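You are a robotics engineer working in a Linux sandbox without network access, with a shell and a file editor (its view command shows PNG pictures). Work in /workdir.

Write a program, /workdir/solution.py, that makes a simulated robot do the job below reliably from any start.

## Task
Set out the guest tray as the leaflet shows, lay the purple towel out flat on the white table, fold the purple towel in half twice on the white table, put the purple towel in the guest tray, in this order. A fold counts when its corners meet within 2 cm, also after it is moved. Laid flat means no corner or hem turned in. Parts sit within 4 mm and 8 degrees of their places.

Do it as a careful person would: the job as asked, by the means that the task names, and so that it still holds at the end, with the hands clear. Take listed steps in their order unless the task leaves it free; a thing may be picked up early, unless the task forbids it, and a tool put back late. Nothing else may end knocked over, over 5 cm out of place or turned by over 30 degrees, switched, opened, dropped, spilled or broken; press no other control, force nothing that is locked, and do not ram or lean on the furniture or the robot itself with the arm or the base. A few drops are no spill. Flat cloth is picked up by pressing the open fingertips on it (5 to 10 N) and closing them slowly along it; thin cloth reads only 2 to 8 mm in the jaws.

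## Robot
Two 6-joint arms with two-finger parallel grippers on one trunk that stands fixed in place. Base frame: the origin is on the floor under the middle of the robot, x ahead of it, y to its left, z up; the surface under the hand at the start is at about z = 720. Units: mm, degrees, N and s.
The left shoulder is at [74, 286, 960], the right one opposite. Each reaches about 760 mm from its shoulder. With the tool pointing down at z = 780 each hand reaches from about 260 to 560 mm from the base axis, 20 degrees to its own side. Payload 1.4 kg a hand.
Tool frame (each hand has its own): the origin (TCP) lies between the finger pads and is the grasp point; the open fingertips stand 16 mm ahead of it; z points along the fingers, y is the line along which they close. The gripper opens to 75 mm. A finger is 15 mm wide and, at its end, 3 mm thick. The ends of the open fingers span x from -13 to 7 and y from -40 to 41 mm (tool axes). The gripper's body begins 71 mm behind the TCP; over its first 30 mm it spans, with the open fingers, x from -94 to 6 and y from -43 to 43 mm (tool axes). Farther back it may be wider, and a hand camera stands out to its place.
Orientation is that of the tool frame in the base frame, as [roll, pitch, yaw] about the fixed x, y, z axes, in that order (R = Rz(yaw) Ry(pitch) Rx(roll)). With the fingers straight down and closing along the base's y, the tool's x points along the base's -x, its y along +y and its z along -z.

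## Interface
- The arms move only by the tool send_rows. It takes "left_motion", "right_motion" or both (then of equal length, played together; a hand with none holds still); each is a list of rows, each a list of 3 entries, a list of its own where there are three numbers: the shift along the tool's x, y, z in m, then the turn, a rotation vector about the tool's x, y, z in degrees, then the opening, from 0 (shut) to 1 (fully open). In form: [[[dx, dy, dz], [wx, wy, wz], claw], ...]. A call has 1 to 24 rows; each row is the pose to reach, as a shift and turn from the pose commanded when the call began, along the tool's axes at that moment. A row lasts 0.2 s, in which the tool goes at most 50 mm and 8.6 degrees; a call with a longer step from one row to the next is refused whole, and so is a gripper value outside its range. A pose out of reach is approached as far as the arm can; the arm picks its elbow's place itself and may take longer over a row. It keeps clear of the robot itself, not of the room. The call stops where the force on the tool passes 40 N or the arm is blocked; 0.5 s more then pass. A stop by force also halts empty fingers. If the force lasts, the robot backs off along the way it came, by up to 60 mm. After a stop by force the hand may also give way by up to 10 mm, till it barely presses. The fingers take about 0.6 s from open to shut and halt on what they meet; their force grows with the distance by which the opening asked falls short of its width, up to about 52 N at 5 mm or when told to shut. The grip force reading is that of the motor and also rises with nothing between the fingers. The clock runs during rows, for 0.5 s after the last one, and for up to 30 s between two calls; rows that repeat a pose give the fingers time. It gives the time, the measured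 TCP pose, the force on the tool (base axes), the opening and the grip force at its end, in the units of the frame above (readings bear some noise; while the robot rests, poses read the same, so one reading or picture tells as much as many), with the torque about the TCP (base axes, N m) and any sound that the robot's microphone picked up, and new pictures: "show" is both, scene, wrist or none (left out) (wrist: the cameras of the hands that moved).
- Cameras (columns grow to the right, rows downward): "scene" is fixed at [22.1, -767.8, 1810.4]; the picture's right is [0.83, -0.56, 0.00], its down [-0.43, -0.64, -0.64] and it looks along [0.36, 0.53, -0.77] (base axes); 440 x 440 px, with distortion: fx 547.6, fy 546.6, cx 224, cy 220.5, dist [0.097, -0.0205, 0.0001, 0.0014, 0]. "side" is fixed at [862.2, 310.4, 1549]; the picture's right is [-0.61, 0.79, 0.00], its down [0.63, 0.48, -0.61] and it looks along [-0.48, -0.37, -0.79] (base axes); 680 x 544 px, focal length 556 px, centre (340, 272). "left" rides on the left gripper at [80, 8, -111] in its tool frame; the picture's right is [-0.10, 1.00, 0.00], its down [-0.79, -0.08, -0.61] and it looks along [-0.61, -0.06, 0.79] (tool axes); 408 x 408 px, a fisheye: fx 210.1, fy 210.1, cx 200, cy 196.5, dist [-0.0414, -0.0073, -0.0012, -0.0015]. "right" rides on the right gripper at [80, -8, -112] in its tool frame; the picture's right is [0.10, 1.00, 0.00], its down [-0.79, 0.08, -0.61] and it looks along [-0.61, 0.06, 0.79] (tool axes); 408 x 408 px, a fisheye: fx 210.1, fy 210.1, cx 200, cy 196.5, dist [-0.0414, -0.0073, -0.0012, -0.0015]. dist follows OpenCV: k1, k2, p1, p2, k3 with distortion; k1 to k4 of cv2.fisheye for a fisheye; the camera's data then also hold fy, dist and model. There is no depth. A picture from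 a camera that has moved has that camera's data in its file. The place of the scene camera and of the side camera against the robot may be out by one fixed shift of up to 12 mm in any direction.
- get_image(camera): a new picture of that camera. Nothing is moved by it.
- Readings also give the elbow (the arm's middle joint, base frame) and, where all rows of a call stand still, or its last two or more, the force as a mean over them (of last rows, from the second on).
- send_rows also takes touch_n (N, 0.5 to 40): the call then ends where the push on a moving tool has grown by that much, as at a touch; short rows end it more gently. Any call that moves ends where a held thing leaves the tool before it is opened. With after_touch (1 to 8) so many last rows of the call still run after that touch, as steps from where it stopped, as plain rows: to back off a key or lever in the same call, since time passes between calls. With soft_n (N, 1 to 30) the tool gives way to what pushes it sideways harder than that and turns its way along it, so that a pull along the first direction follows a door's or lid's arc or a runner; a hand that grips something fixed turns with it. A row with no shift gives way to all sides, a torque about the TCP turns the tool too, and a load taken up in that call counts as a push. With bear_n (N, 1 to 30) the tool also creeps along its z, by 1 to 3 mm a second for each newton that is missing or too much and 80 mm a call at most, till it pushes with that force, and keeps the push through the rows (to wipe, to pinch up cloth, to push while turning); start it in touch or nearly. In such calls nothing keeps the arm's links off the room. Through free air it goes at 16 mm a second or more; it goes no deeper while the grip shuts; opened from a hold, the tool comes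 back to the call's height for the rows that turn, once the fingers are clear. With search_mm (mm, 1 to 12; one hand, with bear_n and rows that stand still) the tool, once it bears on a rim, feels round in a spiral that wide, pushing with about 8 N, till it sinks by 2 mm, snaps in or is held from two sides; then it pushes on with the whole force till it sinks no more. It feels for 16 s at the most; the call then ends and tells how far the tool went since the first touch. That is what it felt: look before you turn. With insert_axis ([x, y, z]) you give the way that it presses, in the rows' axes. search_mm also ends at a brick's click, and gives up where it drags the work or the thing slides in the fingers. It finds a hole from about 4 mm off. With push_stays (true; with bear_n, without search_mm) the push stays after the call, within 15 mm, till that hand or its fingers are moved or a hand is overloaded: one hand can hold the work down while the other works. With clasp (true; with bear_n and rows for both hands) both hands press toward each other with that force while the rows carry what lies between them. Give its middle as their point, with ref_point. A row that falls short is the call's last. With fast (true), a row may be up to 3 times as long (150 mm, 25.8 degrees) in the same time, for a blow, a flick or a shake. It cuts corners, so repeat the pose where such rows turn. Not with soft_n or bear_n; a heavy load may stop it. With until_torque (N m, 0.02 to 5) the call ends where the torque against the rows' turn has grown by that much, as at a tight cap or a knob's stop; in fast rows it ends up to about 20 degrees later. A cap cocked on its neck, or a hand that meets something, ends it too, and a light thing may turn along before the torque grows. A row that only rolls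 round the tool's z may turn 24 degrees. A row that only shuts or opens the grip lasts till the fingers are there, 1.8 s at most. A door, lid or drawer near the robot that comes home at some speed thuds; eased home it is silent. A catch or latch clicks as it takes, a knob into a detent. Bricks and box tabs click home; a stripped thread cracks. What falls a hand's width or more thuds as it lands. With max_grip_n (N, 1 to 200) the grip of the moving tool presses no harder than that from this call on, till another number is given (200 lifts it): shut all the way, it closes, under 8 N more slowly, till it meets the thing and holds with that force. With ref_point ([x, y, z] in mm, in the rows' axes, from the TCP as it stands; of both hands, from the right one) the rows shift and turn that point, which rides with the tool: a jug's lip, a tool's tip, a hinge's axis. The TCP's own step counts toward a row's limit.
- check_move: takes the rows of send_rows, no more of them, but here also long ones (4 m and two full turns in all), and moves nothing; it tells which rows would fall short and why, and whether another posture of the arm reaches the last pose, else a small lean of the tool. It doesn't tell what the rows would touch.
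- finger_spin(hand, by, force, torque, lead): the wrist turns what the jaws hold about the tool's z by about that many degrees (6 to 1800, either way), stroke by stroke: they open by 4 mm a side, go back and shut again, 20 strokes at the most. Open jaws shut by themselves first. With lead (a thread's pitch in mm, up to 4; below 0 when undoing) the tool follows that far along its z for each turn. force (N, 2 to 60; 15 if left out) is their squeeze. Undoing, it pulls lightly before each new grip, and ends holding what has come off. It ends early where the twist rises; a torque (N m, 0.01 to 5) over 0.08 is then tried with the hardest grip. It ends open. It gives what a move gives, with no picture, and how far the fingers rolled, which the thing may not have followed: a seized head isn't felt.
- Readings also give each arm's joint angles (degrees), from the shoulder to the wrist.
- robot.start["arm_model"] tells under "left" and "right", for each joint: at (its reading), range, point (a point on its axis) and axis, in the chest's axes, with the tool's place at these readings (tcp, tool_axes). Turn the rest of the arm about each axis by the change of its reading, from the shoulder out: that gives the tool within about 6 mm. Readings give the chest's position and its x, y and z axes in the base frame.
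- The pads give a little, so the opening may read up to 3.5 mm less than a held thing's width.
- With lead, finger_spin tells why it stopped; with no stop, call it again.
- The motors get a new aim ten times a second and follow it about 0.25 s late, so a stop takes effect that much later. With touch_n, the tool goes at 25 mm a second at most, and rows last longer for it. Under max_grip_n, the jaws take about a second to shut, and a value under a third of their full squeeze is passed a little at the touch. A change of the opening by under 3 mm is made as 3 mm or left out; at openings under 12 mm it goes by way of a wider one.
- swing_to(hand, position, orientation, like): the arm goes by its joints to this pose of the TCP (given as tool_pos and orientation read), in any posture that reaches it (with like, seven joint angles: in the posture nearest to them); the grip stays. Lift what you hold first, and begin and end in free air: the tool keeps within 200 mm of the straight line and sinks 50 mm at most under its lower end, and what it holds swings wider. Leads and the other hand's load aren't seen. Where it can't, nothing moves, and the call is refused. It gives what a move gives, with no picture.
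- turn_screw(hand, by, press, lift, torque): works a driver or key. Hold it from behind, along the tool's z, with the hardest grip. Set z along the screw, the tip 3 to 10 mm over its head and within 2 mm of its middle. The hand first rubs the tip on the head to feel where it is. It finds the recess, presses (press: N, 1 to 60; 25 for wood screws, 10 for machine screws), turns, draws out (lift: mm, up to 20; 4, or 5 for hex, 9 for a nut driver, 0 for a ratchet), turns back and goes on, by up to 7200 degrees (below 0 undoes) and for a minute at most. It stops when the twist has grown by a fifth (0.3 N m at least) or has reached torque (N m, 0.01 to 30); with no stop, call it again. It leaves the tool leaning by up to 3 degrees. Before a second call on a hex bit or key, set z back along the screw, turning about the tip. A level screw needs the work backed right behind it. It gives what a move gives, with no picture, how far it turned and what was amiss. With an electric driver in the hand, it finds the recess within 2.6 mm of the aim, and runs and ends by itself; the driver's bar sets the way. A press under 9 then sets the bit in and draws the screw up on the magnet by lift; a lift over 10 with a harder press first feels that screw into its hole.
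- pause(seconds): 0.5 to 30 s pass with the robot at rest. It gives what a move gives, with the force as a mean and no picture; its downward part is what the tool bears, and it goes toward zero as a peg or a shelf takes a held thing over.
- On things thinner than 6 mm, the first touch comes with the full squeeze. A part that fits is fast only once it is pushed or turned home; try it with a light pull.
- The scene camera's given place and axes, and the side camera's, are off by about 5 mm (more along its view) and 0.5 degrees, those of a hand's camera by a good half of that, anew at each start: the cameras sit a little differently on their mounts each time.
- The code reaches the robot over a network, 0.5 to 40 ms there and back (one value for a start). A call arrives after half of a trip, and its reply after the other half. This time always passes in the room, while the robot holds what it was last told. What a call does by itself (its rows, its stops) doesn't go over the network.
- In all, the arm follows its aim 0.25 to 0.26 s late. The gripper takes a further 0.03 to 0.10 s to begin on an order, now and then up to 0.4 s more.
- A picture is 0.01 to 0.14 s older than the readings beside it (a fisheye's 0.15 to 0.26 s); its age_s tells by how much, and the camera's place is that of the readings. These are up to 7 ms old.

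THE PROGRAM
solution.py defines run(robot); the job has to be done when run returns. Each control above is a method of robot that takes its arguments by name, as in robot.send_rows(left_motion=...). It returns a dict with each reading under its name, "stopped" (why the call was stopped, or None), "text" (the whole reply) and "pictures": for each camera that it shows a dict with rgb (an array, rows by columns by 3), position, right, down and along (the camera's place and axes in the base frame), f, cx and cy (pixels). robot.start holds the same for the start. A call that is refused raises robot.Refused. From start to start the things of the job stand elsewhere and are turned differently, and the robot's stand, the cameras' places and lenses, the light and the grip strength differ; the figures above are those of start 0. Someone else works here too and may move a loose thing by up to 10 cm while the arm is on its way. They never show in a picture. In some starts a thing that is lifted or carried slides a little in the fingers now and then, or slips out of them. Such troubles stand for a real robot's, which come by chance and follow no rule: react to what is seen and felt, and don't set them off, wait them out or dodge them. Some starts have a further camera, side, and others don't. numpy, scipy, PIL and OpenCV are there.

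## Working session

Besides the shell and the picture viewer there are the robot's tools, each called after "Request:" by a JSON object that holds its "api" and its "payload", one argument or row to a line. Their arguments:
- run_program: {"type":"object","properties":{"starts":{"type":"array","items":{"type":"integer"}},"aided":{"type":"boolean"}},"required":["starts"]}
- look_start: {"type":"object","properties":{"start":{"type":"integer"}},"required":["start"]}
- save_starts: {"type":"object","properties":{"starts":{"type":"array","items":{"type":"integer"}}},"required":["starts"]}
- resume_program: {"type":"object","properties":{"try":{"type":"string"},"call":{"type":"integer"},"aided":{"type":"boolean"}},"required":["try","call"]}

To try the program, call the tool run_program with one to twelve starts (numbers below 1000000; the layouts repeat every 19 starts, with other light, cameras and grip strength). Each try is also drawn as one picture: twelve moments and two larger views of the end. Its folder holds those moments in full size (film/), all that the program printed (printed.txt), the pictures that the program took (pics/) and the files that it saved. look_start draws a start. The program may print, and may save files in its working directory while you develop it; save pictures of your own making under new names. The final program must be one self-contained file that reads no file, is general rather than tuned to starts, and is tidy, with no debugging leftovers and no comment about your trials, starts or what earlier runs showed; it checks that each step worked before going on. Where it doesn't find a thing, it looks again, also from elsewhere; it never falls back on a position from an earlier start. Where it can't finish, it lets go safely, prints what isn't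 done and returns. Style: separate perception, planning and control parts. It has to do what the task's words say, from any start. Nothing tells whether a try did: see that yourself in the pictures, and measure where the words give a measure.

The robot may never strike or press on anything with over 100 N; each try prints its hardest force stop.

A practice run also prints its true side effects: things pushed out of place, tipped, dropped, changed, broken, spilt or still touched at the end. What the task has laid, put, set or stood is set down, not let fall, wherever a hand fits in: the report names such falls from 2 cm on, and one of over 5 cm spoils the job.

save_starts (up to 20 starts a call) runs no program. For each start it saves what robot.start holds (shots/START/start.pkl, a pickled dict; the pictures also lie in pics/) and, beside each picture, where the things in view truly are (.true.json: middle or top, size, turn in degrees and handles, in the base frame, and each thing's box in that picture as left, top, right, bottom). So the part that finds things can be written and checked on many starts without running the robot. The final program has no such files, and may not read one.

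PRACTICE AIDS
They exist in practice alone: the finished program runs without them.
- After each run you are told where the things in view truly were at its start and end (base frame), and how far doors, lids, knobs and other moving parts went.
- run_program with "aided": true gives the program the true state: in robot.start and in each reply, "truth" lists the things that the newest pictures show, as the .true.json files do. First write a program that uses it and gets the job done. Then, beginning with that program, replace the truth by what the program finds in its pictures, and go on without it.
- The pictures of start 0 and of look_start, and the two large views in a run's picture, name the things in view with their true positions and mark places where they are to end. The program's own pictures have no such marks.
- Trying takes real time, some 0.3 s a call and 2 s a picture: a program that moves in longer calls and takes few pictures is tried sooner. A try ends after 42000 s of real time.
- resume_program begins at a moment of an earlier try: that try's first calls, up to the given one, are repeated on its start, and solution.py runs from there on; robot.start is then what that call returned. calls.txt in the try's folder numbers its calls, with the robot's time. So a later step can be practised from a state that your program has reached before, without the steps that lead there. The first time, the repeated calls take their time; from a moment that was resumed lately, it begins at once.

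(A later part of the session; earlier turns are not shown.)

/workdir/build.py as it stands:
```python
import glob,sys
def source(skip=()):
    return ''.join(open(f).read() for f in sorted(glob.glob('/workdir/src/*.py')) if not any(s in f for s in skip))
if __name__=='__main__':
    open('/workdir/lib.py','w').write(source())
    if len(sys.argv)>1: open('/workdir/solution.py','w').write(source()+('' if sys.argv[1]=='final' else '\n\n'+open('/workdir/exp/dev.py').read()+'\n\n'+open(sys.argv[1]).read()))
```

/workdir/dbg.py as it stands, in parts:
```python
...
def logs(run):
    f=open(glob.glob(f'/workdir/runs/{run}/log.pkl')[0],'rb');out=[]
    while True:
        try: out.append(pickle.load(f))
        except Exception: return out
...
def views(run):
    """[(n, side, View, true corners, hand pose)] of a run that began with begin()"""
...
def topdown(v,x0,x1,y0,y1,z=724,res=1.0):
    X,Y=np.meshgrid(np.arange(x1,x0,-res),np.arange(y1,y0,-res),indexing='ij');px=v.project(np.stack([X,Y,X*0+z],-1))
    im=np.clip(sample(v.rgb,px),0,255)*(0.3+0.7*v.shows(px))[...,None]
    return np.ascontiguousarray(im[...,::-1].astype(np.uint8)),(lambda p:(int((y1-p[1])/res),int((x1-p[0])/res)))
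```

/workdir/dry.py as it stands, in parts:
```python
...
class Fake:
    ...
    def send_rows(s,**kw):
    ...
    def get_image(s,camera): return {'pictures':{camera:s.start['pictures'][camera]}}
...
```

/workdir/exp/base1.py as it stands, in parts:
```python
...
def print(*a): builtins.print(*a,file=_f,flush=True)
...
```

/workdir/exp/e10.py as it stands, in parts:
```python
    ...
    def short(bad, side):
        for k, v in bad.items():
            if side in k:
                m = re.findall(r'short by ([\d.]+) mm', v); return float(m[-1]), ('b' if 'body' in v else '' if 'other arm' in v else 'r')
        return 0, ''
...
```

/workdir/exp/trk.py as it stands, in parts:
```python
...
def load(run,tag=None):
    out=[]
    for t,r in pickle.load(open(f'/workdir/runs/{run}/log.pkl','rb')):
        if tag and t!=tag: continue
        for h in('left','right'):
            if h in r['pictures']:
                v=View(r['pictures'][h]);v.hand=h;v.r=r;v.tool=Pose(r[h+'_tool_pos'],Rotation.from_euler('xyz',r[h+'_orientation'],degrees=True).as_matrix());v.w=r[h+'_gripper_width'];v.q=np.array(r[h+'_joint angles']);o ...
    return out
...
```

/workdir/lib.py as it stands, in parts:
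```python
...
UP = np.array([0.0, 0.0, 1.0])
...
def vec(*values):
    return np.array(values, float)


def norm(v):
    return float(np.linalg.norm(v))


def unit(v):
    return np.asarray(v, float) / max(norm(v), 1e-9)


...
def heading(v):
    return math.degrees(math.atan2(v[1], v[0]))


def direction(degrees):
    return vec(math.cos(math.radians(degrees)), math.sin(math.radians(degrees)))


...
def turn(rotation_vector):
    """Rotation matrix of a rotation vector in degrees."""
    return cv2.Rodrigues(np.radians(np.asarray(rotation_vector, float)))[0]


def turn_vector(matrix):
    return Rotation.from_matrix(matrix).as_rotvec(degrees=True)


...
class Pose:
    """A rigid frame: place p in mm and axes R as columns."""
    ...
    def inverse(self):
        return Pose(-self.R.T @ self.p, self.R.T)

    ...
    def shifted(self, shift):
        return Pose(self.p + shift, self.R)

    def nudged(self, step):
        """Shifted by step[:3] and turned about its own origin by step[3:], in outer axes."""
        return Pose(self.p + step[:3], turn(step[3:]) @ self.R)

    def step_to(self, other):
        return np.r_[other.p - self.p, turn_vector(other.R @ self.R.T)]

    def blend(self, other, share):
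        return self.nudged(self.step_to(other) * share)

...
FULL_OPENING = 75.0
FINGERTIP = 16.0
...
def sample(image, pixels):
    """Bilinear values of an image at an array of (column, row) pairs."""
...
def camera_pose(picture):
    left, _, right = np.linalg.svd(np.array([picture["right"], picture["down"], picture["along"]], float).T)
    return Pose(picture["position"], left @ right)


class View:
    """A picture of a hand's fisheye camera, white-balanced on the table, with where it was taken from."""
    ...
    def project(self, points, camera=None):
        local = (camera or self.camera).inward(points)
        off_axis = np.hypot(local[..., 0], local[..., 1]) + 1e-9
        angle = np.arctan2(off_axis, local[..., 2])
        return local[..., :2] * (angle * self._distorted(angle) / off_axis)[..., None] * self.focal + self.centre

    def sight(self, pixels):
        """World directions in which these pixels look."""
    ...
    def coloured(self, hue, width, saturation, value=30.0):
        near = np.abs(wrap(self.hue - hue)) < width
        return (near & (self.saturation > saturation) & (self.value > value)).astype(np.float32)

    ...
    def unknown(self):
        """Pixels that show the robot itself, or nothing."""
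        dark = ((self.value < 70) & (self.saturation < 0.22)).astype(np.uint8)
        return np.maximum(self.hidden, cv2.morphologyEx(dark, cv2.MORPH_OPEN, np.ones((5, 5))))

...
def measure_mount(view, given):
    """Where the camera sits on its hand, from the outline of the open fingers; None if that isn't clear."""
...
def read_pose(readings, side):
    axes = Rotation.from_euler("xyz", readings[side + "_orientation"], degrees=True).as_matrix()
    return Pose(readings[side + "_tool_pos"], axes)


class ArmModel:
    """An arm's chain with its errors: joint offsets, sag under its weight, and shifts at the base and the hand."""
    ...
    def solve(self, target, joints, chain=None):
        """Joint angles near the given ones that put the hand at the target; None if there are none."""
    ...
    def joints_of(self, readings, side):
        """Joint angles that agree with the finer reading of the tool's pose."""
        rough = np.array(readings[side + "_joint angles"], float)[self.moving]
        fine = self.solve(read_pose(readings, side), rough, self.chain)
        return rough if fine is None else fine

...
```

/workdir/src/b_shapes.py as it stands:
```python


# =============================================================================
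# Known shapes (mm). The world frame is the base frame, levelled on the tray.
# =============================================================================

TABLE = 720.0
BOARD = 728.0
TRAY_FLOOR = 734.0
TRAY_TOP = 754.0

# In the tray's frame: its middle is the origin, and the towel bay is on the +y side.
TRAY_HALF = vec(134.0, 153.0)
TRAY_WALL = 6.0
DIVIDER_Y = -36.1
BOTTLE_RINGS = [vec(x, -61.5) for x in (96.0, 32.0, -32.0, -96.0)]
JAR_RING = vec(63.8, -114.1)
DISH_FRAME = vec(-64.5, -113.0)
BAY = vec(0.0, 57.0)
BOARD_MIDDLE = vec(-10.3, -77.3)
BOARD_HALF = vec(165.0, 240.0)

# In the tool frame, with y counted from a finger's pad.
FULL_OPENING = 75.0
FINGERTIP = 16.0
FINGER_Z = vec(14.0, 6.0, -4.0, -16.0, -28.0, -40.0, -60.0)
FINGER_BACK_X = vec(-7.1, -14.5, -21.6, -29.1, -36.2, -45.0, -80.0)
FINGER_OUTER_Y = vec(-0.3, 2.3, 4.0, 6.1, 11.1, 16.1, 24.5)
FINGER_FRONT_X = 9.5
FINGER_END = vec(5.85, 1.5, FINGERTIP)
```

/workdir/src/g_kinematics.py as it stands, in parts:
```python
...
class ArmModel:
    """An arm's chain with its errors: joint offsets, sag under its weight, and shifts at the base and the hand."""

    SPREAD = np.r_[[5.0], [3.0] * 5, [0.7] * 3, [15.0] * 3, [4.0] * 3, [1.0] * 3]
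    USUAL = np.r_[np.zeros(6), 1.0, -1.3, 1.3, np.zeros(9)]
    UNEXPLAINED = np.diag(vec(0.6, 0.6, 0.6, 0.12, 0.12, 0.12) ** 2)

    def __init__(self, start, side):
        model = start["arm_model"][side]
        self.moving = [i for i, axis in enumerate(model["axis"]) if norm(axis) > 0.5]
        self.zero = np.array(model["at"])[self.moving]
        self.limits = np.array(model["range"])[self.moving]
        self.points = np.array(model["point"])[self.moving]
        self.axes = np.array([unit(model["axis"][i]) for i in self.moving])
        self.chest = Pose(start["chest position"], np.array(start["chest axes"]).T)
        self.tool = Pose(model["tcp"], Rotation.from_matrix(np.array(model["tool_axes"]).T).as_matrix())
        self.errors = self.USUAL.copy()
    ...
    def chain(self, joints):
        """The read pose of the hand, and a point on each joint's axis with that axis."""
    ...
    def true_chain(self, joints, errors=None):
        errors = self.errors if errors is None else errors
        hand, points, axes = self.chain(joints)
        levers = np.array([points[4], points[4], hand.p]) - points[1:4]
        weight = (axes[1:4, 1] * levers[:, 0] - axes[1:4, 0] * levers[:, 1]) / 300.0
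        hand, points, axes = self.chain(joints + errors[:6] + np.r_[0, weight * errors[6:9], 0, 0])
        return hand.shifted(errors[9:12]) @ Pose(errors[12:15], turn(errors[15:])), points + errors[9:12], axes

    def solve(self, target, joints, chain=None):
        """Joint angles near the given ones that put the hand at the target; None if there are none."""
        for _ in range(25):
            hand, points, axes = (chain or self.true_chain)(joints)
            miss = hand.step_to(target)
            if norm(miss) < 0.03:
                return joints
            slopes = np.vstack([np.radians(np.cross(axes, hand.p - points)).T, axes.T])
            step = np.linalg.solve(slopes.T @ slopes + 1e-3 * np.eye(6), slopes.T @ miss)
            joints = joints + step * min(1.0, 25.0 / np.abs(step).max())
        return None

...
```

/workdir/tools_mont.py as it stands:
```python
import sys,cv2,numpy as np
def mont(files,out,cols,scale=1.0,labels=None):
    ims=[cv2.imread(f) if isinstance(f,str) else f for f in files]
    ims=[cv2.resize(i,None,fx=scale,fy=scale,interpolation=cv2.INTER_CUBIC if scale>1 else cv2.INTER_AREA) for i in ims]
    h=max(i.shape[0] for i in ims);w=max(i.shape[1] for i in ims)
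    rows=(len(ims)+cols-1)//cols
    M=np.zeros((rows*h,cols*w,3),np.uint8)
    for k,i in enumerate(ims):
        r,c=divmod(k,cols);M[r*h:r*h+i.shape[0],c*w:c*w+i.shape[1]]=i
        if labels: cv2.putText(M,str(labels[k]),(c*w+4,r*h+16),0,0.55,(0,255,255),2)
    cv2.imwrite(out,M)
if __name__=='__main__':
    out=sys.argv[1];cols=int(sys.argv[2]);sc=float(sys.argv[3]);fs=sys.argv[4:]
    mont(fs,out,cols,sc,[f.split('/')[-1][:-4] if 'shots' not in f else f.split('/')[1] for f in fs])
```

View /workdir/tmp/a.png

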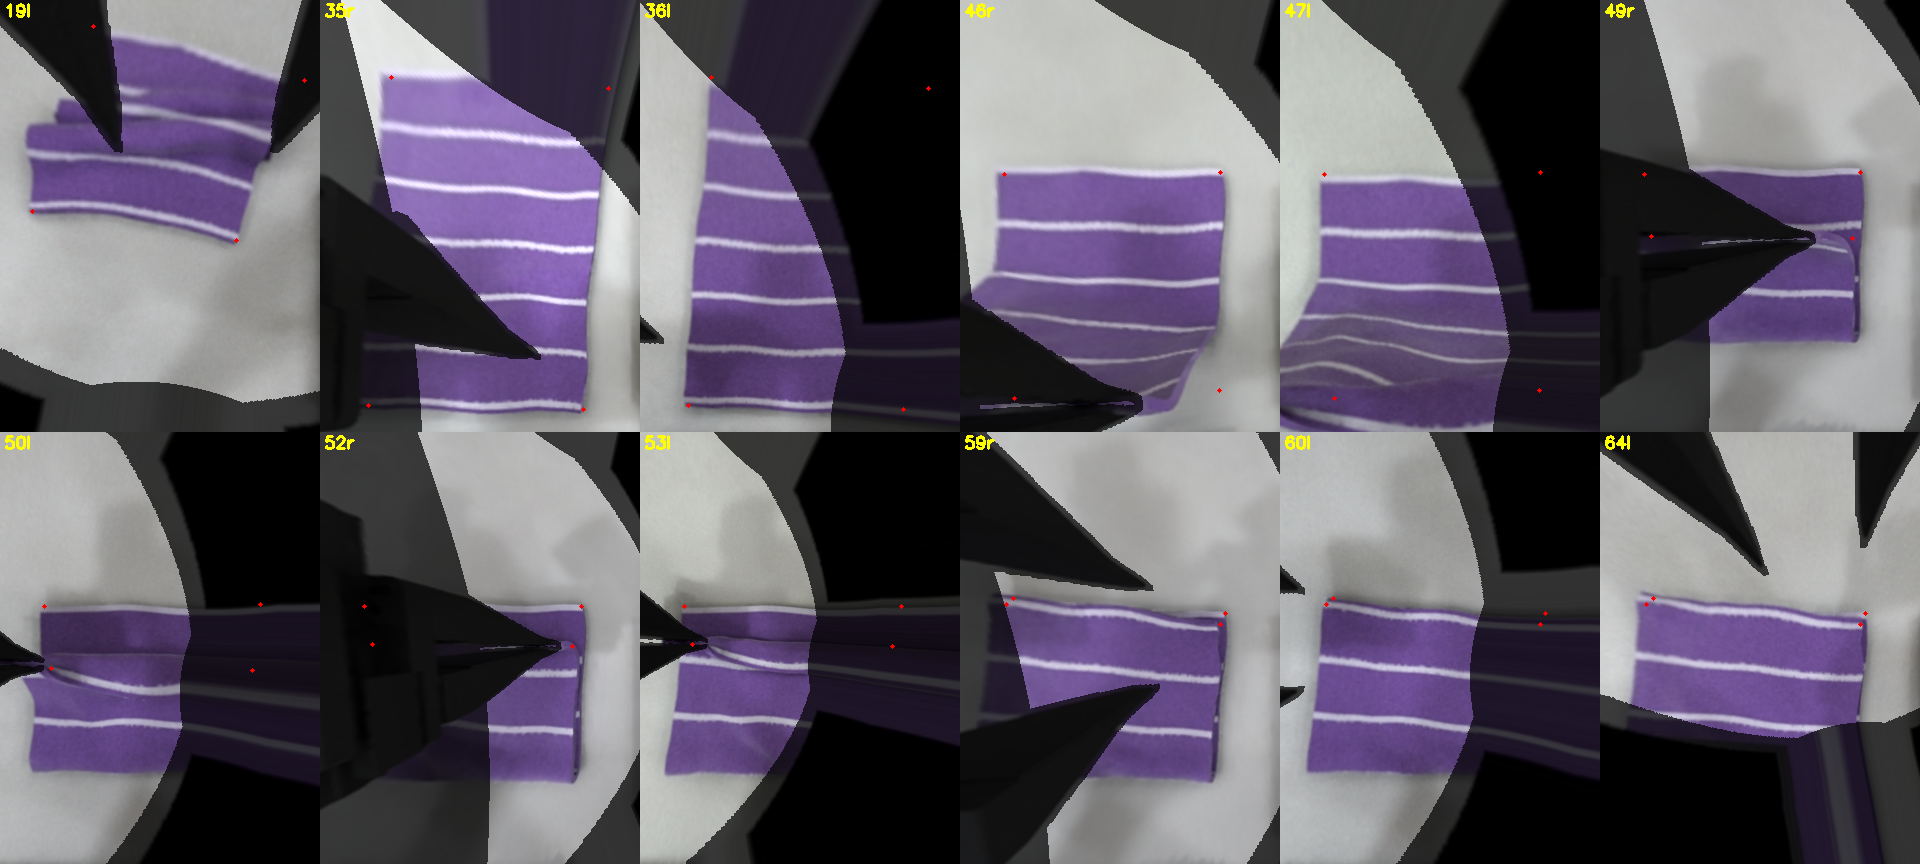

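```bash
cd /workdir && cat >> src/b_shapes.py <<'E'

TOWEL_LENGTH = 410.0
TOWEL_WIDTH = 270.0
STRIPE_PITCH = TOWEL_LENGTH / 6
STRIPE_WIDTH = 8.0
LAYER = 4.5
E
cat > src/f_towel.py <<'E'


# =============================================================================
# Perception: the towel
# =============================================================================

CLOTH_RIM = 2.5


def left_of(way):
    return vec(-way[1], way[0])


class Line:
    """A line on the table through `point`; `normal` points off the cloth."""

    def __init__(self, point, normal):
        self.point, self.normal = np.array(point[:2], float), unit(normal)

    def beyond(self, point):
        return float((point[:2] - self.point) @ self.normal)

    def moved(self, distance):
        return Line(self.point + self.normal * distance, self.normal)

    def foot(self, point):
        return point[:2] - self.normal * self.beyond(point)

    def meet(self, other):
        return np.linalg.solve([self.normal, other.normal], [self.normal @ self.point, other.normal @ other.point])


class ClothSight:
    """What a few pictures show of the purple cloth, asked for by places in the world."""

    def __init__(self, *views):
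        self.views = views
        self.layers = []
        for view in views:
            purple = np.clip(view.saturation / 0.3 - 0.5, 0, 1) * view.coloured(268, 27, 0.0, 25)
            self.layers.append(np.dstack([purple, view.unknown()]).astype(np.float32))

    def purple(self, places, z):
        """From 0 to 1 at each place, as the nearest camera that sees it has it; nan where none does."""
        points = np.concatenate([places, np.full(places.shape[:-1] + (1,), z)], axis=-1)
        result, nearest = np.full(places.shape[:-1], np.nan), np.full(places.shape[:-1], np.inf)
        for view, layers in zip(self.views, self.layers):
            values = sample(layers, view.project(points))
            distance = np.linalg.norm(points - view.camera.p, axis=-1)
            better = (values[..., 1] < 0.1) & (distance < nearest)
            result[better], nearest[better] = values[..., 0][better], distance[better]
        return result

    def border(self, middle, normal, length, z, reach=20.0, outermost=False):
        """The line near `middle` where the purple ends toward `normal`; None if it isn't seen."""
        along, offsets = np.arange(-length / 2, length / 2 + 1, 3.0), np.arange(-reach - 10, reach + 4, 0.5)
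        side = left_of(normal)
        profiles = self.purple(middle + along[:, None, None] * side + offsets[None, :, None] * normal, z)
        found = []
        for place, profile in zip(along, profiles):
            ends = [k for k in np.flatnonzero((profile[:-1] > 0.5) & (profile[1:] <= 0.5))
                    if 20 <= k < len(offsets) - 6 and (profile[k - 20:k] > 0.5).all() and (profile[k + 1:k + 6] <= 0.5).all()]
            if ends:
                found.append((place, offsets[ends].max() if outermost else min(offsets[ends], key=abs)))
        if len(found) < 5:
            return None
        places, shifts = np.array(found).T
        weights = (np.abs(shifts - np.median(shifts)) < 4 + 0.1 * length) * 1.0
        design = np.c_[np.ones(len(places)), places]
        for scale in (6.0, 3.0, 2.0, 2.0):
            shift, slope = np.linalg.solve(design.T @ (design * weights[:, None]) + np.diag([1e-6, 150.0]),
                                           design.T @ (weights * shifts))
            weights = 1 / (1 + ((shifts - shift - slope * places) / scale) ** 2) ** 2
        if weights.sum() < 3.5:
            return None
        return Line(middle + normal * (shift + 0.25), normal - slope * side)

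    def edge(self, middle, normal, length, z, reach=20.0, hem=False):
        """An outer edge of the cloth. A hem is the middle of a white stripe."""
        line = self.border(middle, normal, length, z, reach, outermost=not hem)
        return line and line.moved(STRIPE_WIDTH / 2 if hem else -CLOTH_RIM)

    def stripe(self, middle, normal, length, z, reach=28.0):
        near = self.border(middle - normal * STRIPE_WIDTH / 2, normal, length, z, reach)
        far = near and self.border(near.point + near.normal * STRIPE_WIDTH, -near.normal, length, z, 7.0)
        return far and Line((near.point + far.point) / 2, near.normal - far.normal)

    def corner(self, guess, way, side, z, reach=20.0, hem=True):
        """The edges that face `way` and `side` and meet near the guess; None unless both are seen."""
        lines = [Line(guess, way), Line(guess, side)]
        for search in (reach, 8.0):
            for k in (1, 0):
                own, other = lines[k], lines[1 - k]
                middle = own.foot(own.meet(other) - other.normal * 45)
                lines[k] = self.edge(middle, own.normal, 66.0, z, search, hem and k == 0)
                if lines[k] is None:
                    return None
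        return lines


class Outline:
    """The towel as it lies: its corners far right, far left, near left and near right, and the area it covers."""

    def __init__(self, corners, area):
        self.corners, self.area = np.array(corners), area
        self.far_right, self.far_left, self.near_left, self.near_right = self.corners
        self.middle = self.corners.mean(axis=0)
        self.ahead = unit(self.far_right + self.far_left - self.near_left - self.near_right)
        self.left = left_of(self.ahead)
        self.lengths = vec(norm(self.far_right - self.near_right), norm(self.far_left - self.near_left))
        self.widths = vec(norm(self.near_left - self.near_right), norm(self.far_left - self.far_right))


def find_towel(sight, z, near_corner, far_corner):
    """The outline of the largest piece of purple cloth between these bounds; None unless it is seen well."""
    cell = 2.0
    places = np.stack(np.meshgrid(*[np.arange(low, high, cell) for low, high in zip(near_corner, far_corner)],
                                  indexing="ij"), axis=-1)
    purple = sight.purple(places, z)
    cloth = cv2.morphologyEx((purple > 0.5).astype(np.uint8), cv2.MORPH_OPEN, np.ones((3, 3)))
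    cloth = ndimage.binary_fill_holes(cv2.morphologyEx(cloth, cv2.MORPH_CLOSE, np.ones((11, 11)), borderValue=0))
    labels, count = ndimage.label(cloth)
    if count == 0:
        return None
    cloth = labels == 1 + np.argmax(np.bincount(labels.ravel())[1:])
    around = ndimage.binary_dilation(cloth, iterations=3) & ~cloth
    if cloth.sum() * cell ** 2 < 12000 or np.isnan(purple[around]).mean() > 0.25:
        return None
    slopes = np.array(np.gradient(cv2.GaussianBlur(np.nan_to_num(purple, nan=1.0), (0, 0), 1.5)))
    across_stripes = np.sum((slopes[0] + 1j * slopes[1])[ndimage.binary_erosion(cloth, iterations=6)] ** 2)
    ahead = direction(np.angle(across_stripes, deg=True) / 2)
    points, corners = places[cloth], []
    for end, flank in ((1, -1), (1, 1), (-1, 1), (-1, -1)):
        way, side = ahead * end, left_of(ahead) * flank
        rough = points[np.argmax(points @ (way + side))]
        lines = sight.corner(rough, way, side, z, 14.0)
        fine = rough if lines is None else lines[0].meet(lines[1])
        corners.append(fine if norm(fine - rough) < 14 else rough)
    return Outline(corners, cloth.sum() * cell ** 2)
E
python build.py >/dev/null; cat > t20.py <<'E'
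from dbg import *
import sys
np.set_printoptions(precision=0)
for run in ['011_start22','011_start9','011_start3','011_start7','011_start40','011_start16','011_start2','011_start35','011_start97']:
    for n,s,v,C,P in views(run):
        sides=np.linalg.norm(C-np.roll(C,-1,0),axis=1)
        if n<19 or sides[1]<350 or C[:,2].max()>735 and sides[1]>350 and C[:2,2].max()>735: continue
        S=ClothSight(v);a=unit((C[0]+C[1]-C[2]-C[3])[:2]) if C[2,2]<735 else unit(vec(1,0));out=[]
        for k,(e,f) in enumerate(((1,-1),(1,1),(-1,1),(-1,-1))):
            if C[k,2]>735: out.append('   up    ');continue
            L=S.corner(C[k,:2]+np.random.randn(2)*5,a*e,left_of(a)*f,724)
            out.append('   -     ' if L is None else '%4.0f%4.0f '%tuple(L[0].meet(L[1])-C[k,:2]))
        print(run[9:],n,s[0],int(P.p[2]),'|'.join(out))
E
python t20.py; python - <<'E'
import json,glob,numpy as np
for k in range(19):
    T={}
    for f in glob.glob(f'/workdir/shots/{k}/pics/*.true.json'):
        for t in json.load(open(f))['things']: T[t['name']]=t
    b=T['green work board']['centre'];l=T.get('guest tray leaflet');C=np.array(T['purple towel']['own_corners'])[:,:2]-[0,b[1]+240]
    print(k,b[:2],l and (np.round(np.array(l['centre'][:2])-[0,b[1]+240]).tolist(),[v for q,v in l.items() if 'turn' in q or 'yaw' in q],l['size']),C.astype(int).tolist())
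E
```

```text
22 31 r 744    -     |   -     |   -     |   6   3 
22 32 l 747    -     |   -     |   4   3 |   -     
22 35 r 840    -     |  -1   4 |   -     |   7   2 
22 36 l 849    -     |   -     |   8   3 |   -     
22 39 r 764    -     |   -     |   -     |   6   3 
22 40 l 748    -     |   -     |   4   2 |   -     
9 30 l 753    -     |   -     |   -     |   5   3 
9 33 l 851    -     |   -     |   9   4 |   8   5 
9 36 r 761    -     |   -     |   -     |  11   4 
9 37 l 750    -     |   -     |   6   2 |   -     
9 43 r 1103    -     |   -     |   up    |   up    
9 44 l 1098    -     |   -     |   up    |   up    
3 31 r 752    -     |   -     |   -     |   up    
3 32 l 761    -     |   -     |   8   8 |   up    
3 35 r 849    -     |  -1   6 |   -     |   6   6 
3 36 l 861    -     |  -6  -2 |  11   7 |   -     
3 39 r 765    -     |   -     |   -     |   5   6 
3 40 l 746    -     |   -     |   7   8 |   -     
3 46 r 1105    -     |   -     |   up    |   up    
3 47 l 1100    -     |   -     |   up    |   up    
7 42 l 757    -     |   -     |   -     |   6   7 
7 45 l 854    -     |   -     |   9   3 |   8   8 
7 48 r 760    -     |   -     |   -     |  10   3 
7 49 l 754    -     |   -     |   4   1 |   -     
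7 55 r 1107    -     |   -     |   up    |   up    
7 56 l 1110    -     |   -     |   up    |   up    
40 30 l 755    -     |   -     |   -     |   -     
40 33 l 852    6   3 |   -     |   8   9 |   9   6 
40 37 r 885    8  12 |   -     |   -     |  12  10 
40 38 l 821    -     |   -     |   7  12 |   -     
16 30 l 765    -     |   -     |   -     |   7   7 
16 33 l 862    -     |  -8  -3 |  12   7 |  10   8 
16 36 r 872   -9  10 |   -     |   -     |   5   5 
16 37 l 809    -     |   -     |   7   9 |   -     
2 30 l 751    -     |   -     |   -     |   -     
2 33 l 849   -1   3 |   -     |   8   4 |   7   5 
2 37 r 756    -     |   -     |   -     |  11   5 
2 38 l 754    -     |   -     |   2   7 |   -     
35 30 l 758    -     |   -     |   -     |   7   2 
35 33 l 858    -     |  -7  -3 |  11   3 |  10   5 
35 36 r 761    -     |   -     |   -     |  13   3 
35 37 l 754    -     |   -     |   8   0 |   -     
97 31 r 755    -     |   -     |   -     |  -7  11 
97 32 l 766    -     | -16  -0 |  -2   4 |   -     
97 35 r 850   -7   3 |   -     |   -     |  -5  11 
97 36 l 862    -     |  -6   2 |   6   4 |   -     
97 39 r 766    -     |   -     |   -     |  -5   7 
97 40 l 751    -     |   -     |   -     |   -     
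0 [395.0, -190.0] ([755.0, -312.0], [-97.0], [420.0, 193.0, 265.0]) [[713, 97], [669, 364], [427, 341], [495, 93]]
1 [345.0, -190.0] ([648.0, -185.0], [-89.0], [420.0, 193.0, 265.0]) [[581, 46], [695, 292], [482, 409], [399, 165]]
2 [345.0, -240.0] None [[618, 57], [711, 312], [489, 411], [426, 160]]
3 [345.0, -340.0] None [[630, 30], [698, 293], [467, 369], [429, 114]]
4 [345.0, -240.0] None [[567, 45], [689, 288], [479, 411], [389, 170]]
5 [345.0, -290.0] ([673.0, -218.0], [-99.0], [420.0, 193.0, 265.0]) [[549, 39], [681, 276], [477, 408], [376, 171]]
6 [345.0, -240.0] ([678.0, -303.0], [-97.0], [420.0, 193.0, 265.0]) [[579, 47], [663, 305], [438, 396], [384, 144]]
7 [345.0, -140.0] None [[498, 49], [612, 296], [398, 412], [316, 168]]
8 [345.0, -240.0] ([675.0, -307.0], [-103.0], [420.0, 193.0, 265.0]) [[566, 43], [649, 301], [423, 392], [370, 139]]
9 [445.0, -140.0] None [[662, 92], [714, 358], [479, 422], [456, 165]]
10 [345.0, -290.0] ([639.0, -250.0], [-88.0], [420.0, 193.0, 265.0]) [[517, 57], [640, 299], [431, 424], [340, 182]]
11 [345.0, -240.0] ([652.0, -405.0], [-95.0], [420.0, 193.0, 265.0]) [[585, 55], [717, 292], [513, 424], [412, 187]]
12 [345.0, -240.0] None [[585, 42], [668, 300], [442, 391], [389, 138]]
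13 [345.0, -240.0] None [[501, 48], [619, 293], [407, 413], [321, 170]]
14 [345.0, -240.0] None [[580, 42], [655, 303], [426, 386], [382, 131]]
15 [395.0, -290.0] None [[658, 58], [719, 322], [486, 393], [455, 137]]
16 [345.0, -140.0] None [[638, 60], [647, 331], [405, 356], [424, 99]]
17 [345.0, -290.0] ([698.0, -306.0], [-74.0], [420.0, 193.0, 265.0]) [[576, 47], [712, 282], [511, 418], [406, 182]]
18 [345.0, -140.0] ([646.0, -348.0], [-88.0], [420.0, 193.0, 265.0]) [[573, 77], [598, 347], [358, 386], [362, 128]]
```

```bash
cd /workdir && python - <<'E'
from dbg import *
for run in ['011_start22','011_start9','011_start7','011_start2']:
    log=logs(run);F=[];
    for n,(name,kw,res) in enumerate(log):
        if name=='send_rows':
            for h in('left','right'):
                if h+'_motion' in kw and res[h+'_tool_pos'][2]>770: F.append(res[h+'_force'])
    F=np.array(F);print(run,len(F),F.mean(0),F.std(0),abs(F).max(0))
    # commanded pose tracking
    cmd={h:read_pose(log[0][2],h) for h in('left','right')};out=[]
    for n,(name,kw,res) in enumerate(log[:60]):
        if name=='send_rows':
            for h in('left',):
                if h+'_motion' in kw:
                    d,w,g=kw[h+'_motion'][-1];cmd[h]=cmd[h]@Pose(np.array(d)*1000,turn(w));m=read_pose(res,h)
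                    if res.get('stopped'): cmd[h]=m
                    if run in('011_start22','011_start7'): print('  ',n,m.p.astype(int),m.step_to(cmd[h]),res[h+'_force'],'STOP' if res.get('stopped') else '',[k[:20] for k in res if 'reach' in k])
E
```

```text
011_start22 35 [-0.3 -0.  -0.2] [1.4 1.1 0.7] [3.3 3.6 1.6]
   2 [ 338 -104  896] [-0.6 -4.3 -3.3 -0.1  0.  -0.8] [-1.4, 3.3, -0.9]  []
   4 [ 425 -135  861] [ 1.2  1.9 -4.5  0.1  0.4  0.7] [0.6, 0.3, 0.3]  []
   6 [ 381 -143  888] [-2.2 -4.3  8.5 -1.1 -0.4  0.4] [-0.3, 0.8, -0.9]  []
   8 [325 242 928] [-0.7  1.8  2.1 -0.3 -0.1 -0.3] [1.2, -0.8, 0.7]  []
   18 [430  84 939] [-1.  -2.6 -2.7 -0.3  0.2  0.3] [-3.3, 0.9, -1.6]  []
   21 [474 238 829] [-1.3  1.9 -2.6 -0.2  0.5  0.6] [-2.0, -0.8, 0.6]  []
   22 [480 244 757] [-4.9  0.6 -6.2 -0.2  0.8  0.2] [0.4, -0.6, 1.0]  []
   25 [477 243 747] [-4.7  1.  -5.6 -0.1  0.8 -0.2] [0.2, 0.7, 1.2]  []
   26 [488 241 735] [-31.    5.8 -27.6   2.1   6.1  -0.4] [0.4, 0.2, 9.4]  []
   27 [485 241 737] [-12.3   3.2  -3.3   1.2   2.6  -0.3] [0.3, -0.1, 1.8]  []
   28 [453 247 745] [-1.8  1.7  4.7  0.5  0.1 -0.3] [2.2, -0.5, -0.9]  []
   29 [246 224 749] [-1.7  0.7  1.4  0.3 -0.1  0.8] [1.5, -0.2, -0.5]  []
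   30 [244 225 750] [ 0.6 -0.2  2.2  0.2 -0.4  0.2] [0.3, -0.5, -1.2]  []
   33 [237 226 851] [ 2.2 -0.7  2.7  0.1 -0.8  0.2] [0.5, -0.1, -0.5]  []
   37 [242 223 833] [-3.6 -0.9 -3.3  0.   0.3 -0.1] [0.0, 0.2, 0.9]  []
   38 [239 223 751] [-3.3 -0.9 -4.1 -0.3  0.3 -0.2] [-0.5, 0.3, 1.0]  []
   41 [239 223 742] [-2.  -1.  -2.3 -0.3  0.2 -0. ] [-0.8, -0.1, -0.2]  []
   42 [261 218 735] [-29.6   7.5 -12.9   2.6   5.4  -0.8] [-2.2, 3.9, 25.2]  []
   43 [259 217 736] [-20.6   4.   -2.6   1.5   3.6  -0.6] [0.8, 1.1, 3.0]  []
   44 [235 220 929] [ 1.7 -0.2  4.2  0.2 -0.3 -0. ] [0.2, 0.9, -0.6]  []
   48 [438 225 805] [ 4.6  0.  -1.4 -0.2 -0.6  0.1] [-2.1, -0.3, 0.7]  []
   51 [467 224 756] [ 4.9  1.1 -2.5 -0.4 -0.6  0.2] [-2.2, -0.7, -0.3]  []
   54 [472 224 757] [ 0.   0.6 -1.7 -0.3 -0.   0.1] [-0.8, -0.6, 0.5]  []
   57 [465 226 848] [ 4.3 -0.2  7.7 -0.4 -1.1  0.1] [-0.6, 0.6, -0.8]  []
011_start9 38 [ 0.   0.1 -0.3] [1.8 1.7 0.7] [3.5 4.6 2.1]
011_start7 41 [-0.  -0.4 -0.2] [1.5 1.5 0.6] [3.5 5.7 1.7]
   2 [336  87 888] [ 0.8 -0.1  2.1 -0.9 -0.3 -0. ] [0.7, -1.5, 0.0]  []
   4 [425  67 868] [ 2.8 -1.  -2.4 -0.3  0.   0.5] [-2.0, 1.2, -0.4]  []
   6 [381  47 894] [-2.7 -1.9  4.4 -0.6  0.1  0.1] [1.1, -0.6, 0.0]  []
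   8 [330 386 928] [ 0.1  0.2  2.8 -0.3 -0.6 -0.1] [-1.2, 0.0, 0.0]  []
   18 [431 279 938] [ 0.6 -0.4 -2.8  0.3  0.5  0.1] [-2.5, -0.7, -0.7]  []
   21 [533 282 755] [ 0.4 -1.2 -5.9  0.3  0.3 -0.6] [-0.1, 0.7, 0.8]  []
   23 [535 280 745] [-0.3 -0.8 -3.5  0.4  0.3 -0.5] [-1.1, 0.0, 0.2]  []
   24 [536 280 740] [0. 0. 0. 0. 0. 0.] [2.5, -1.2, 2.4] STOP []
   25 [537 280 740] [-0.1  0.3  0.3 -0.   0.1 -0. ] [2.1, -0.6, 2.1]  []
   26 [598 262 747] [ 0.9  1.9 -2.1  0.1 -0.4  1.7] [1.6, 0.2, 0.3]  []
   27 [598 262 745] [ 1.   1.7  1.4  0.1 -0.4  0.4] [-2.9, 0.0, 0.3]  []
   29 [598 261 837] [ 2.1  2.4 10.   0.1 -0.6  0.3] [2.9, -0.9, 0.5]  []
   30 [432 280 932] [-2.7  0.4  6.9 -0.4 -0.1  0.2] [2.6, -0.4, 0.2]  []
   33 [364 382 832] [ 0.1 -0.1  2.7 -0.2 -0.7  0.7] [1.4, 0.5, 0.3]  []
   34 [371 384 760] [-2.5 -1.8 -3.3 -0.6  0.3  0.6] [0.3, -0.4, 1.0]  []
   36 [367 382 747] [-1.9 -1.1 -2.1 -0.5  0.5  0.2] [0.1, 0.1, 0.6]  []
   37 [375 378 736] [-18.5   2.2 -14.3   1.6   4.2  -0.3] [-0.9, -0.8, 10.6]  []
   38 [373 379 738] [-7.5  3.1  0.2  1.5  1.8 -0.2] [1.5, 0.0, 2.1]  []
   39 [350 388 749] [-3.9  2.3  5.3  0.6  0.5 -0.1] [0.5, -0.6, -0.5]  []
   40 [236 267 760] [-0.3 -2.2  2.8 -0.4 -0.3  0.9] [1.1, -0.3, -0.9]  []
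   41 [234 266 761] [ 0.9 -1.2  3.6 -0.4 -0.2  0.2] [1.1, 0.9, -1.5]  []
   43 [229 266 856] [ 3.8 -0.7  5.4 -0.3 -0.5  0.3] [-0.5, -1.5, -0.7]  []
   46 [221 380 831] [ 3.8  1.3  2.2 -0.4 -0.6  0. ] [-0.6, -0.6, -1.1]  []
   47 [229 387 758] [-1.2 -2.4 -0.7 -0.9  0.   0.1] [0.2, 0.0, 0.2]  []
   50 [223 382 749] [-0.4 -0.6 -0.8 -0.5 -0.1  0.1] [0.4, -0.6, 1.3]  []
   51 [241 385 737] [-23.2  -2.8  -8.    0.9   5.8  -0.2] [0.1, 0.0, 14.0]  []
   52 [241 385 742] [-17.4  -1.8  -1.5   0.8   4.1  -0.1] [1.0, 1.3, 4.1]  []
   53 [ 252  368 1111] [ 3.2 -0.6  6.9 -0.  -1.3 -0.4] [-0.4, -0.7, -1.7]  []
   57 [470 371 925] [ 0.8 -0.9 -0.7  0.2  0.7  0.3] [-3.5, -0.7, -1.5]  []
011_start2 27 [-0.2  0.1 -0.3] [1.7 1.2 0.9] [3.4 2.7 2.9]
```

```bash
cd /workdir && cat > t21.py <<'E'
from dbg import *
np.set_printoptions(precision=2)
for run in ['011_start22','011_start9','011_start7','011_start2','006_start0']:
  try: log=logs(run);log[0][2]['arm_model']
  except Exception as e: print(run,'skip');continue
  for h in('left','right'):
    m=ArmModel(log[0][2],h);cmd=read_pose(log[0][2],h);q=m.joints_of(log[0][2],h);play=np.zeros(6);D=[];S=[]
    for n,(name,kw,res) in enumerate(log):
        if name=='send_rows' and h+'_motion' in kw:
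            if any('reach' in k for k in res): break
            for d,w,g in kw[h+'_motion']:
                P=cmd@Pose(np.array(d)*1000,turn(w));q2=m.solve(P,q,m.chain);play=np.clip(play+(q2-q),-.6,.6);q=q2
            cmd=P;qm=m.joints_of(res,h)
            if res.get('stopped'): cmd=read_pose(res,h);q=qm;play*=0;continue
            if abs(res[h+'_force'][2])<2.5 and res[h+'_tool_pos'][2]>746: D.append(q-qm);S.append(play/.6)
    D=np.array(D);S=np.array(S);sat=abs(S)>.99
    print(run,h,len(D),'lag',np.array([np.median((D*S)[sat[:,j],j]) for j in range(6)]),'sd',np.array([np.std((D*S)[sat[:,j],j]) for j in range(6)]))
    if run=='011_start9' and h=='left':
        for d,s in zip(D,S): print('    ',d,s.round(1))
E
python t21.py
```

```text
011_start22 left 18 lag [0.25 0.59 0.59 0.27 0.3  0.44] sd [0.11 0.38 0.53 0.55 0.05 0.3 ]
011_start22 right 19 lag [0.27 0.71 0.64 0.41 0.34 0.43] sd [0.09 0.46 0.82 0.66 0.3  0.34]
011_start9 left 19 lag [0.26 0.56 0.47 0.12 0.13 0.55] sd [0.47 0.31 0.45 0.35 0.52 0.39]
     [-0.06  0.39 -0.12 -0.67 -0.38 -0.65] [ 0.4  1.  -1.  -1.  -1.  -1. ]
     [-0.26  0.43  0.28 -0.37 -0.15  0.36] [-1.   1.  -1.   1.  -0.9  1. ]
     [-0.15 -0.93  0.33 -0.05 -0.26  0.48] [-1. -1.  1.  1. -1.  1.]
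     [-0.33 -0.26  0.23 -0.07 -0.62 -0.69] [-1.  -1.   1.  -0.8 -1.  -1. ]
     [-0.06  0.7  -0.54  0.21  0.12  0.19] [ 1.  1. -1.  1.  1.  1.]
     [-0.11  0.89 -0.94 -0.02  0.24  0.44] [-1.  1. -1. -1.  1.  1.]
     [-0.19  0.68  0.54 -0.58  0.1   0.13] [-1.  1.  1. -1.  1.  1.]
     [ 0.29 -0.36  0.21  0.39 -0.25  1.02] [ 1. -1.  1. -1. -1.  1.]
     [ 0.14 -0.41 -0.07  0.42 -0.13  0.08] [ 1.  -1.   0.9 -0.4 -1.   1. ]
     [ 0.08 -0.56 -0.54  0.35 -0.09 -0.08] [ 0.9 -1.  -1.   1.  -1.   0.9]
     [-0.15  0.39  0.3  -0.5  -0.47 -0.16] [-1.   1.   0.9 -1.  -1.  -1. ]
     [-0.09  1.04  0.18 -0.41 -0.38 -0.15] [-0.9  1.   1.  -1.  -1.  -0.9]
     [-1.85 -0.38 -1.2  -0.04 -1.93 -1.57] [-1. -1. -1.  1. -1. -1.]
     [-0.3   0.97 -1.67  1.13 -0.06 -0.11] [ 1.   1.  -1.   0.9  1.   1. ]
     [-0.55 -0.59  0.41  0.49 -0.05 -0.56] [-1.  -0.5  1.  -1.   1.  -1. ]
     [-0.65  0.2   0.6  -0.12 -0.12 -0.87] [-1.   1.   1.  -1.   0.9 -1. ]
     [-0.35 -0.27  0.04  0.29 -0.44 -0.26] [-1.   0.5  0.9 -0.4  0.9 -1. ]
     [-0.56 -0.8  -0.67  0.37 -0.48 -0.55] [-1. -1. -1.  1.  1. -1.]
     [-0.02 -1.36  0.31 -0.09 -0.29 -0.7 ] [ 1. -1.  1. -1.  1. -1.]
011_start9 right 17 lag [0.17 0.79 0.54 0.29 0.43 0.5 ] sd [0.1  0.57 0.86 0.42 0.49 0.11]
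011_start7 left 29 lag [0.21 0.67 0.33 0.11 0.43 0.25] sd [0.12 0.34 0.79 0.62 0.19 0.35]
011_start7 right 16 lag [ 0.43 -1.07  0.56  0.53  0.41  0.33] sd [0.13 1.61 3.18 1.57 0.41 0.09]
011_start2 left 23 lag [0.22 0.71 0.44 0.25 0.3  0.39] sd [1.07 0.29 0.43 0.49 1.08 0.79]
011_start2 right 14 lag [0.29 0.61 0.42 0.14 0.19 0.38] sd [0.12 0.25 0.51 0.51 0.17 0.12]
006_start0 skip
```

```bash
cd /workdir && cp -r src /tmp/src_before_rewrite
cat build.py
cat > src/j_control.py <<'E'


# =============================================================================
# Control: moving the true hands through the world
# =============================================================================

MOST_ROWS = 24
STRAIGHTEST_ELBOW = 20.0


class Trouble(Exception):
    """A step did not work."""


def in_steps(starts, waypoints, stride, swing):
    """Poses for one row each, taking several hands together in straight lines through their waypoints."""
    rows = []
    for goals in waypoints:
        steps = [start.step_to(goal) for start, goal in zip(starts, goals)]
        count = max(1, *[math.ceil(max(norm(step[:3]) / stride, norm(step[3:]) / swing)) for step in steps])
        rows += [[start.blend(goal, (k + 1) / count) for start, goal in zip(starts, goals)] for k in range(count)]
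        starts = goals
    return rows


class Aim:
    """What an arm is told: the pose as its motors read it, the opening, and how hard the fingertips press down."""

    def __init__(self, pose, opening, press, slack):
        self.pose, self.opening, self.press, self.slack = pose, opening, press, slack


class Body:
    """The robot's controls, with its latest readings."""

    def __init__(self, robot):
        self.robot = robot
        self.left, self.right = Arm(self, "left"), Arm(self, "right")
        self.take(robot.start)

    def take(self, readings):
        self.readings = readings
        for arm in (self.left, self.right):
            arm.joints = arm.model.joints_of(readings, arm.side)
            arm.width = float(readings[arm.side + "_gripper_width"])
            arm.force = np.array(readings[arm.side + "_force"], float)

    def send(self, aims, **options):
        """Sends {arm: [aim for each row]}; gives why the call ended early, or None."""
        motions = {}
        for arm, own in aims.items():
            steps = [arm.aim.pose.inverse() @ aim.pose for aim in own]
            motions[arm.side + "_motion"] = [[(step.p / 1000).tolist(), turn_vector(step.R).tolist(),
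                                              float(np.clip(aim.opening / FULL_OPENING, 0, 1))]
                                             for step, aim in zip(steps, own)]
        self.take(self.robot.send_rows(**motions, **options))
        ended = self.readings["stopped"] or next((key for key in self.readings if "out of reach" in key), None)
        for arm, own in aims.items():
            arm.aim = own[-1]
            if ended:
                arm.aim = Aim(read_pose(self.readings, arm.side), own[-1].opening, 0.0, np.zeros(6))
        return ended

    def move(self, goals, stride=35.0, swing=7.0, rows=1, dwell=0, opening=None, press=None, **options):
        """Takes {arm: [waypoints]} together in straight lines, in at least so many rows, while the opening and
        the press change evenly to the given ones. Gives why that ended early, or None."""
        arms = list(goals)
        count = max(len(own) for own in goals.values())
        waypoints = [[own[min(k, len(own) - 1)] for own in goals.values()] for k in range(count)]
        starts = [arm.pose for arm in arms]
        path = in_steps(starts, waypoints, stride, swing)
        if len(path) < rows:
            path = [[start.blend(goal, (k + 1) / rows) for start, goal in zip(starts, waypoints[-1])] for k in range(rows)]
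        ramp = np.r_[np.arange(1, len(path) + 1) / len(path), np.ones(dwell)]
        path += [path[-1]] * dwell
        wishes = {}
        for k, arm in enumerate(arms):
            openings = arm.aim.opening + (0 if opening is None else opening - arm.aim.opening) * ramp
            presses = arm.aim.press + (0 if press is None else press - arm.aim.press) * ramp
            wishes[arm] = list(zip([poses[k] for poses in path], openings, presses))
        done, ended = 0, None
        while done < len(path) and not ended:
            aims = {arm: [arm.aim] for arm in arms}
            for together in zip(*[arm.aims_for(wishes[arm][done:done + MOST_ROWS]) for arm in arms]):
                parts = in_steps([own[-1].pose for own in aims.values()], [[aim.pose for aim in together]], 48.0, 8.4)
                if len(aims[arms[0]]) + len(parts) > MOST_ROWS + 1:
                    break
                for k, (own, aim) in enumerate(zip(aims.values(), together)):
                    own += [Aim(poses[k], aim.opening, aim.press, aim.slack) for poses in parts]
                done += 1
            ended = self.send({arm: own[1:] for arm, own in aims.items()}, **options)
        return ended

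    def settle(self, goals, tolerance=1.0, tries=3, **options):
        """Takes out what the soft joints leave of the way to {arm: pose}."""
        for _ in range(tries):
            off = {arm: [goal] for arm, goal in goals.items() if norm((arm.pose.p - goal.p) * vec(1, 1, 0.5)) > tolerance}
            if off:
                self.move(off, dwell=1, **options)

    def jaws(self, arms, opening, **options):
        """Takes the fingers there with the hands at rest."""
        return self.send({arm: [Aim(arm.aim.pose, opening, arm.aim.press, arm.aim.slack)] for arm in arms}, **options)

    def pause(self, seconds):
        self.take(self.robot.pause(seconds=seconds))


class Arm:
    """One arm, spoken to in poses of its true hand in the world."""

    def __init__(self, body, side):
        start = body.robot.start
        self.body, self.side = body, side
        self.model = ArmModel(start, side)
        self.given_mount = read_pose(start, side).inverse() @ camera_pose(start["pictures"][side])
        self.mount = self.given_mount
        self.mount_errors = []
        self.joints = self.width = self.force = None
        self.aim = Aim(read_pose(start, side), FULL_OPENING, 0.0, np.zeros(6))

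    @property
    def pose(self):
        return self.model.true_chain(self.joints)[0]

    @property
    def tip(self):
        return self.pose.outward(UP * FINGERTIP)

    def aims_for(self, wishes):
        """Aims that take the true hand from where it is through these (pose, opening, press).

        Each joint keeps the lead that its aim has over it now. The lead is changed by what friction
        takes where the joint turns back, and by what the joint gives under the press.
        """
        model, joints, slack = self.model, self.joints, self.aim.slack
        told = model.solve(self.aim.pose, joints, model.chain)
        lead = np.zeros(6) if told is None else told - joints - model.lead(joints, slack, self.aim.press)
        aims = []
        for pose, opening, press in wishes:
            before, joints = joints, self._joints_for(pose, joints)
            slack = np.clip(slack + (joints - before) / 0.15, -1, 1)
            aims.append(Aim(model.chain(joints + lead + model.lead(joints, slack, press))[0], opening, press, slack))
        return aims

    def _joints_for(self, pose, near):
        """Where the arm is too short for the pose, the hand leans outward till it gets there."""
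        outward = direction(heading(pose.p - self.model.base))
        for lean in range(0, 50, 2):
            joints = self.model.solve(Pose(pose.p, turn(vec(outward[1], -outward[0], 0) * lean) @ pose.R), near)
            if joints is not None and joints[2] > STRAIGHTEST_ELBOW and joints[3] < self.model.limits[3, 1] - 3.0:
                return joints
        raise Trouble(f"the {self.side} hand can't reach {np.round(pose.p)}")

    def move(self, *waypoints, **options):
        return self.body.move({self: waypoints}, **options)

    def shift(self, shift, **options):
        return self.move(self.pose.shifted(shift), **options)

    def settle(self, goal, **options):
        self.body.settle({self: goal}, **options)

    def jaws(self, opening, **options):
        return self.body.jaws([self], opening, **options)

    def picture(self):
        picture = self.body.robot.get_image(camera=self.side)["pictures"][self.side]
        return View(picture, self.pose @ self.mount, self.mount, self.width)

    def learn_mount(self, view):
        errors = measure_mount(view, self.given_mount)
        if errors is not None:
            self.mount_errors.append(errors)
            self.mount = view.mount = self.given_mount.nudged(np.median(self.mount_errors, axis=0))
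E
python - <<'E'
s=open('/workdir/src/g_kinematics.py').read()
s=s.replace('''    UNEXPLAINED = np.diag(vec(0.6, 0.6, 0.6, 0.12, 0.12, 0.12) ** 2)
''','''    UNEXPLAINED = np.diag(vec(0.6, 0.6, 0.6, 0.12, 0.12, 0.12) ** 2)
    FRICTION_LAG = vec(0.16, 0.43, 0.33, 0.16, 0.2, 0.27)
    STIFFNESS = vec(80.0, 70.0, 80.0, 22.0, 16.0, 16.0)
''')
s=s.replace('''    def solve(self, target''','''    def lead(self, joints, slack, press):
        """Degrees by which the aim must be ahead of each joint, against its friction and to press down."""
        hand, points, axes = self.chain(joints)
        torques = -press * np.cross(axes, hand.outward(UP * FINGERTIP) - points)[:, 2] / 1000
        return self.FRICTION_LAG * slack + np.degrees(torques / self.STIFFNESS)

    def solve(self, target''')
open('/workdir/src/g_kinematics.py','w').write(s)
s=open('/workdir/src/f_towel.py').read()
s=s.replace("CLOTH_RIM = 2.5\n","CLOTH_RIM = 2.5\nHEM_BAND = 7.5\n")
s=s.replace('"""An outer edge of the cloth. A hem is the middle of a white stripe."""','"""An outer edge of the cloth. At a hem a white band lies beyond the purple."""').replace("line.moved(STRIPE_WIDTH / 2 if hem","line.moved(HEM_BAND if hem")
s=s.replace("reach=20.0, hem=True):","reach=20.0, hems=(True, False)):").replace("search, hem and k == 0)","search, hems[k])")
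open('/workdir/src/f_towel.py','w').write(s)
E
```

```text
import glob,sys
def source(skip=()):
    return ''.join(open(f).read() for f in sorted(glob.glob('/workdir/src/*.py')) if not any(s in f for s in skip))
if __name__=='__main__':
    open('/workdir/lib.py','w').write(source())
    if len(sys.argv)>1: open('/workdir/solution.py','w').write(source()+('' if sys.argv[1]=='final' else '\n\n'+open('/workdir/exp/dev.py').read()+'\n\n'+open(sys.argv[1]).read()))
```

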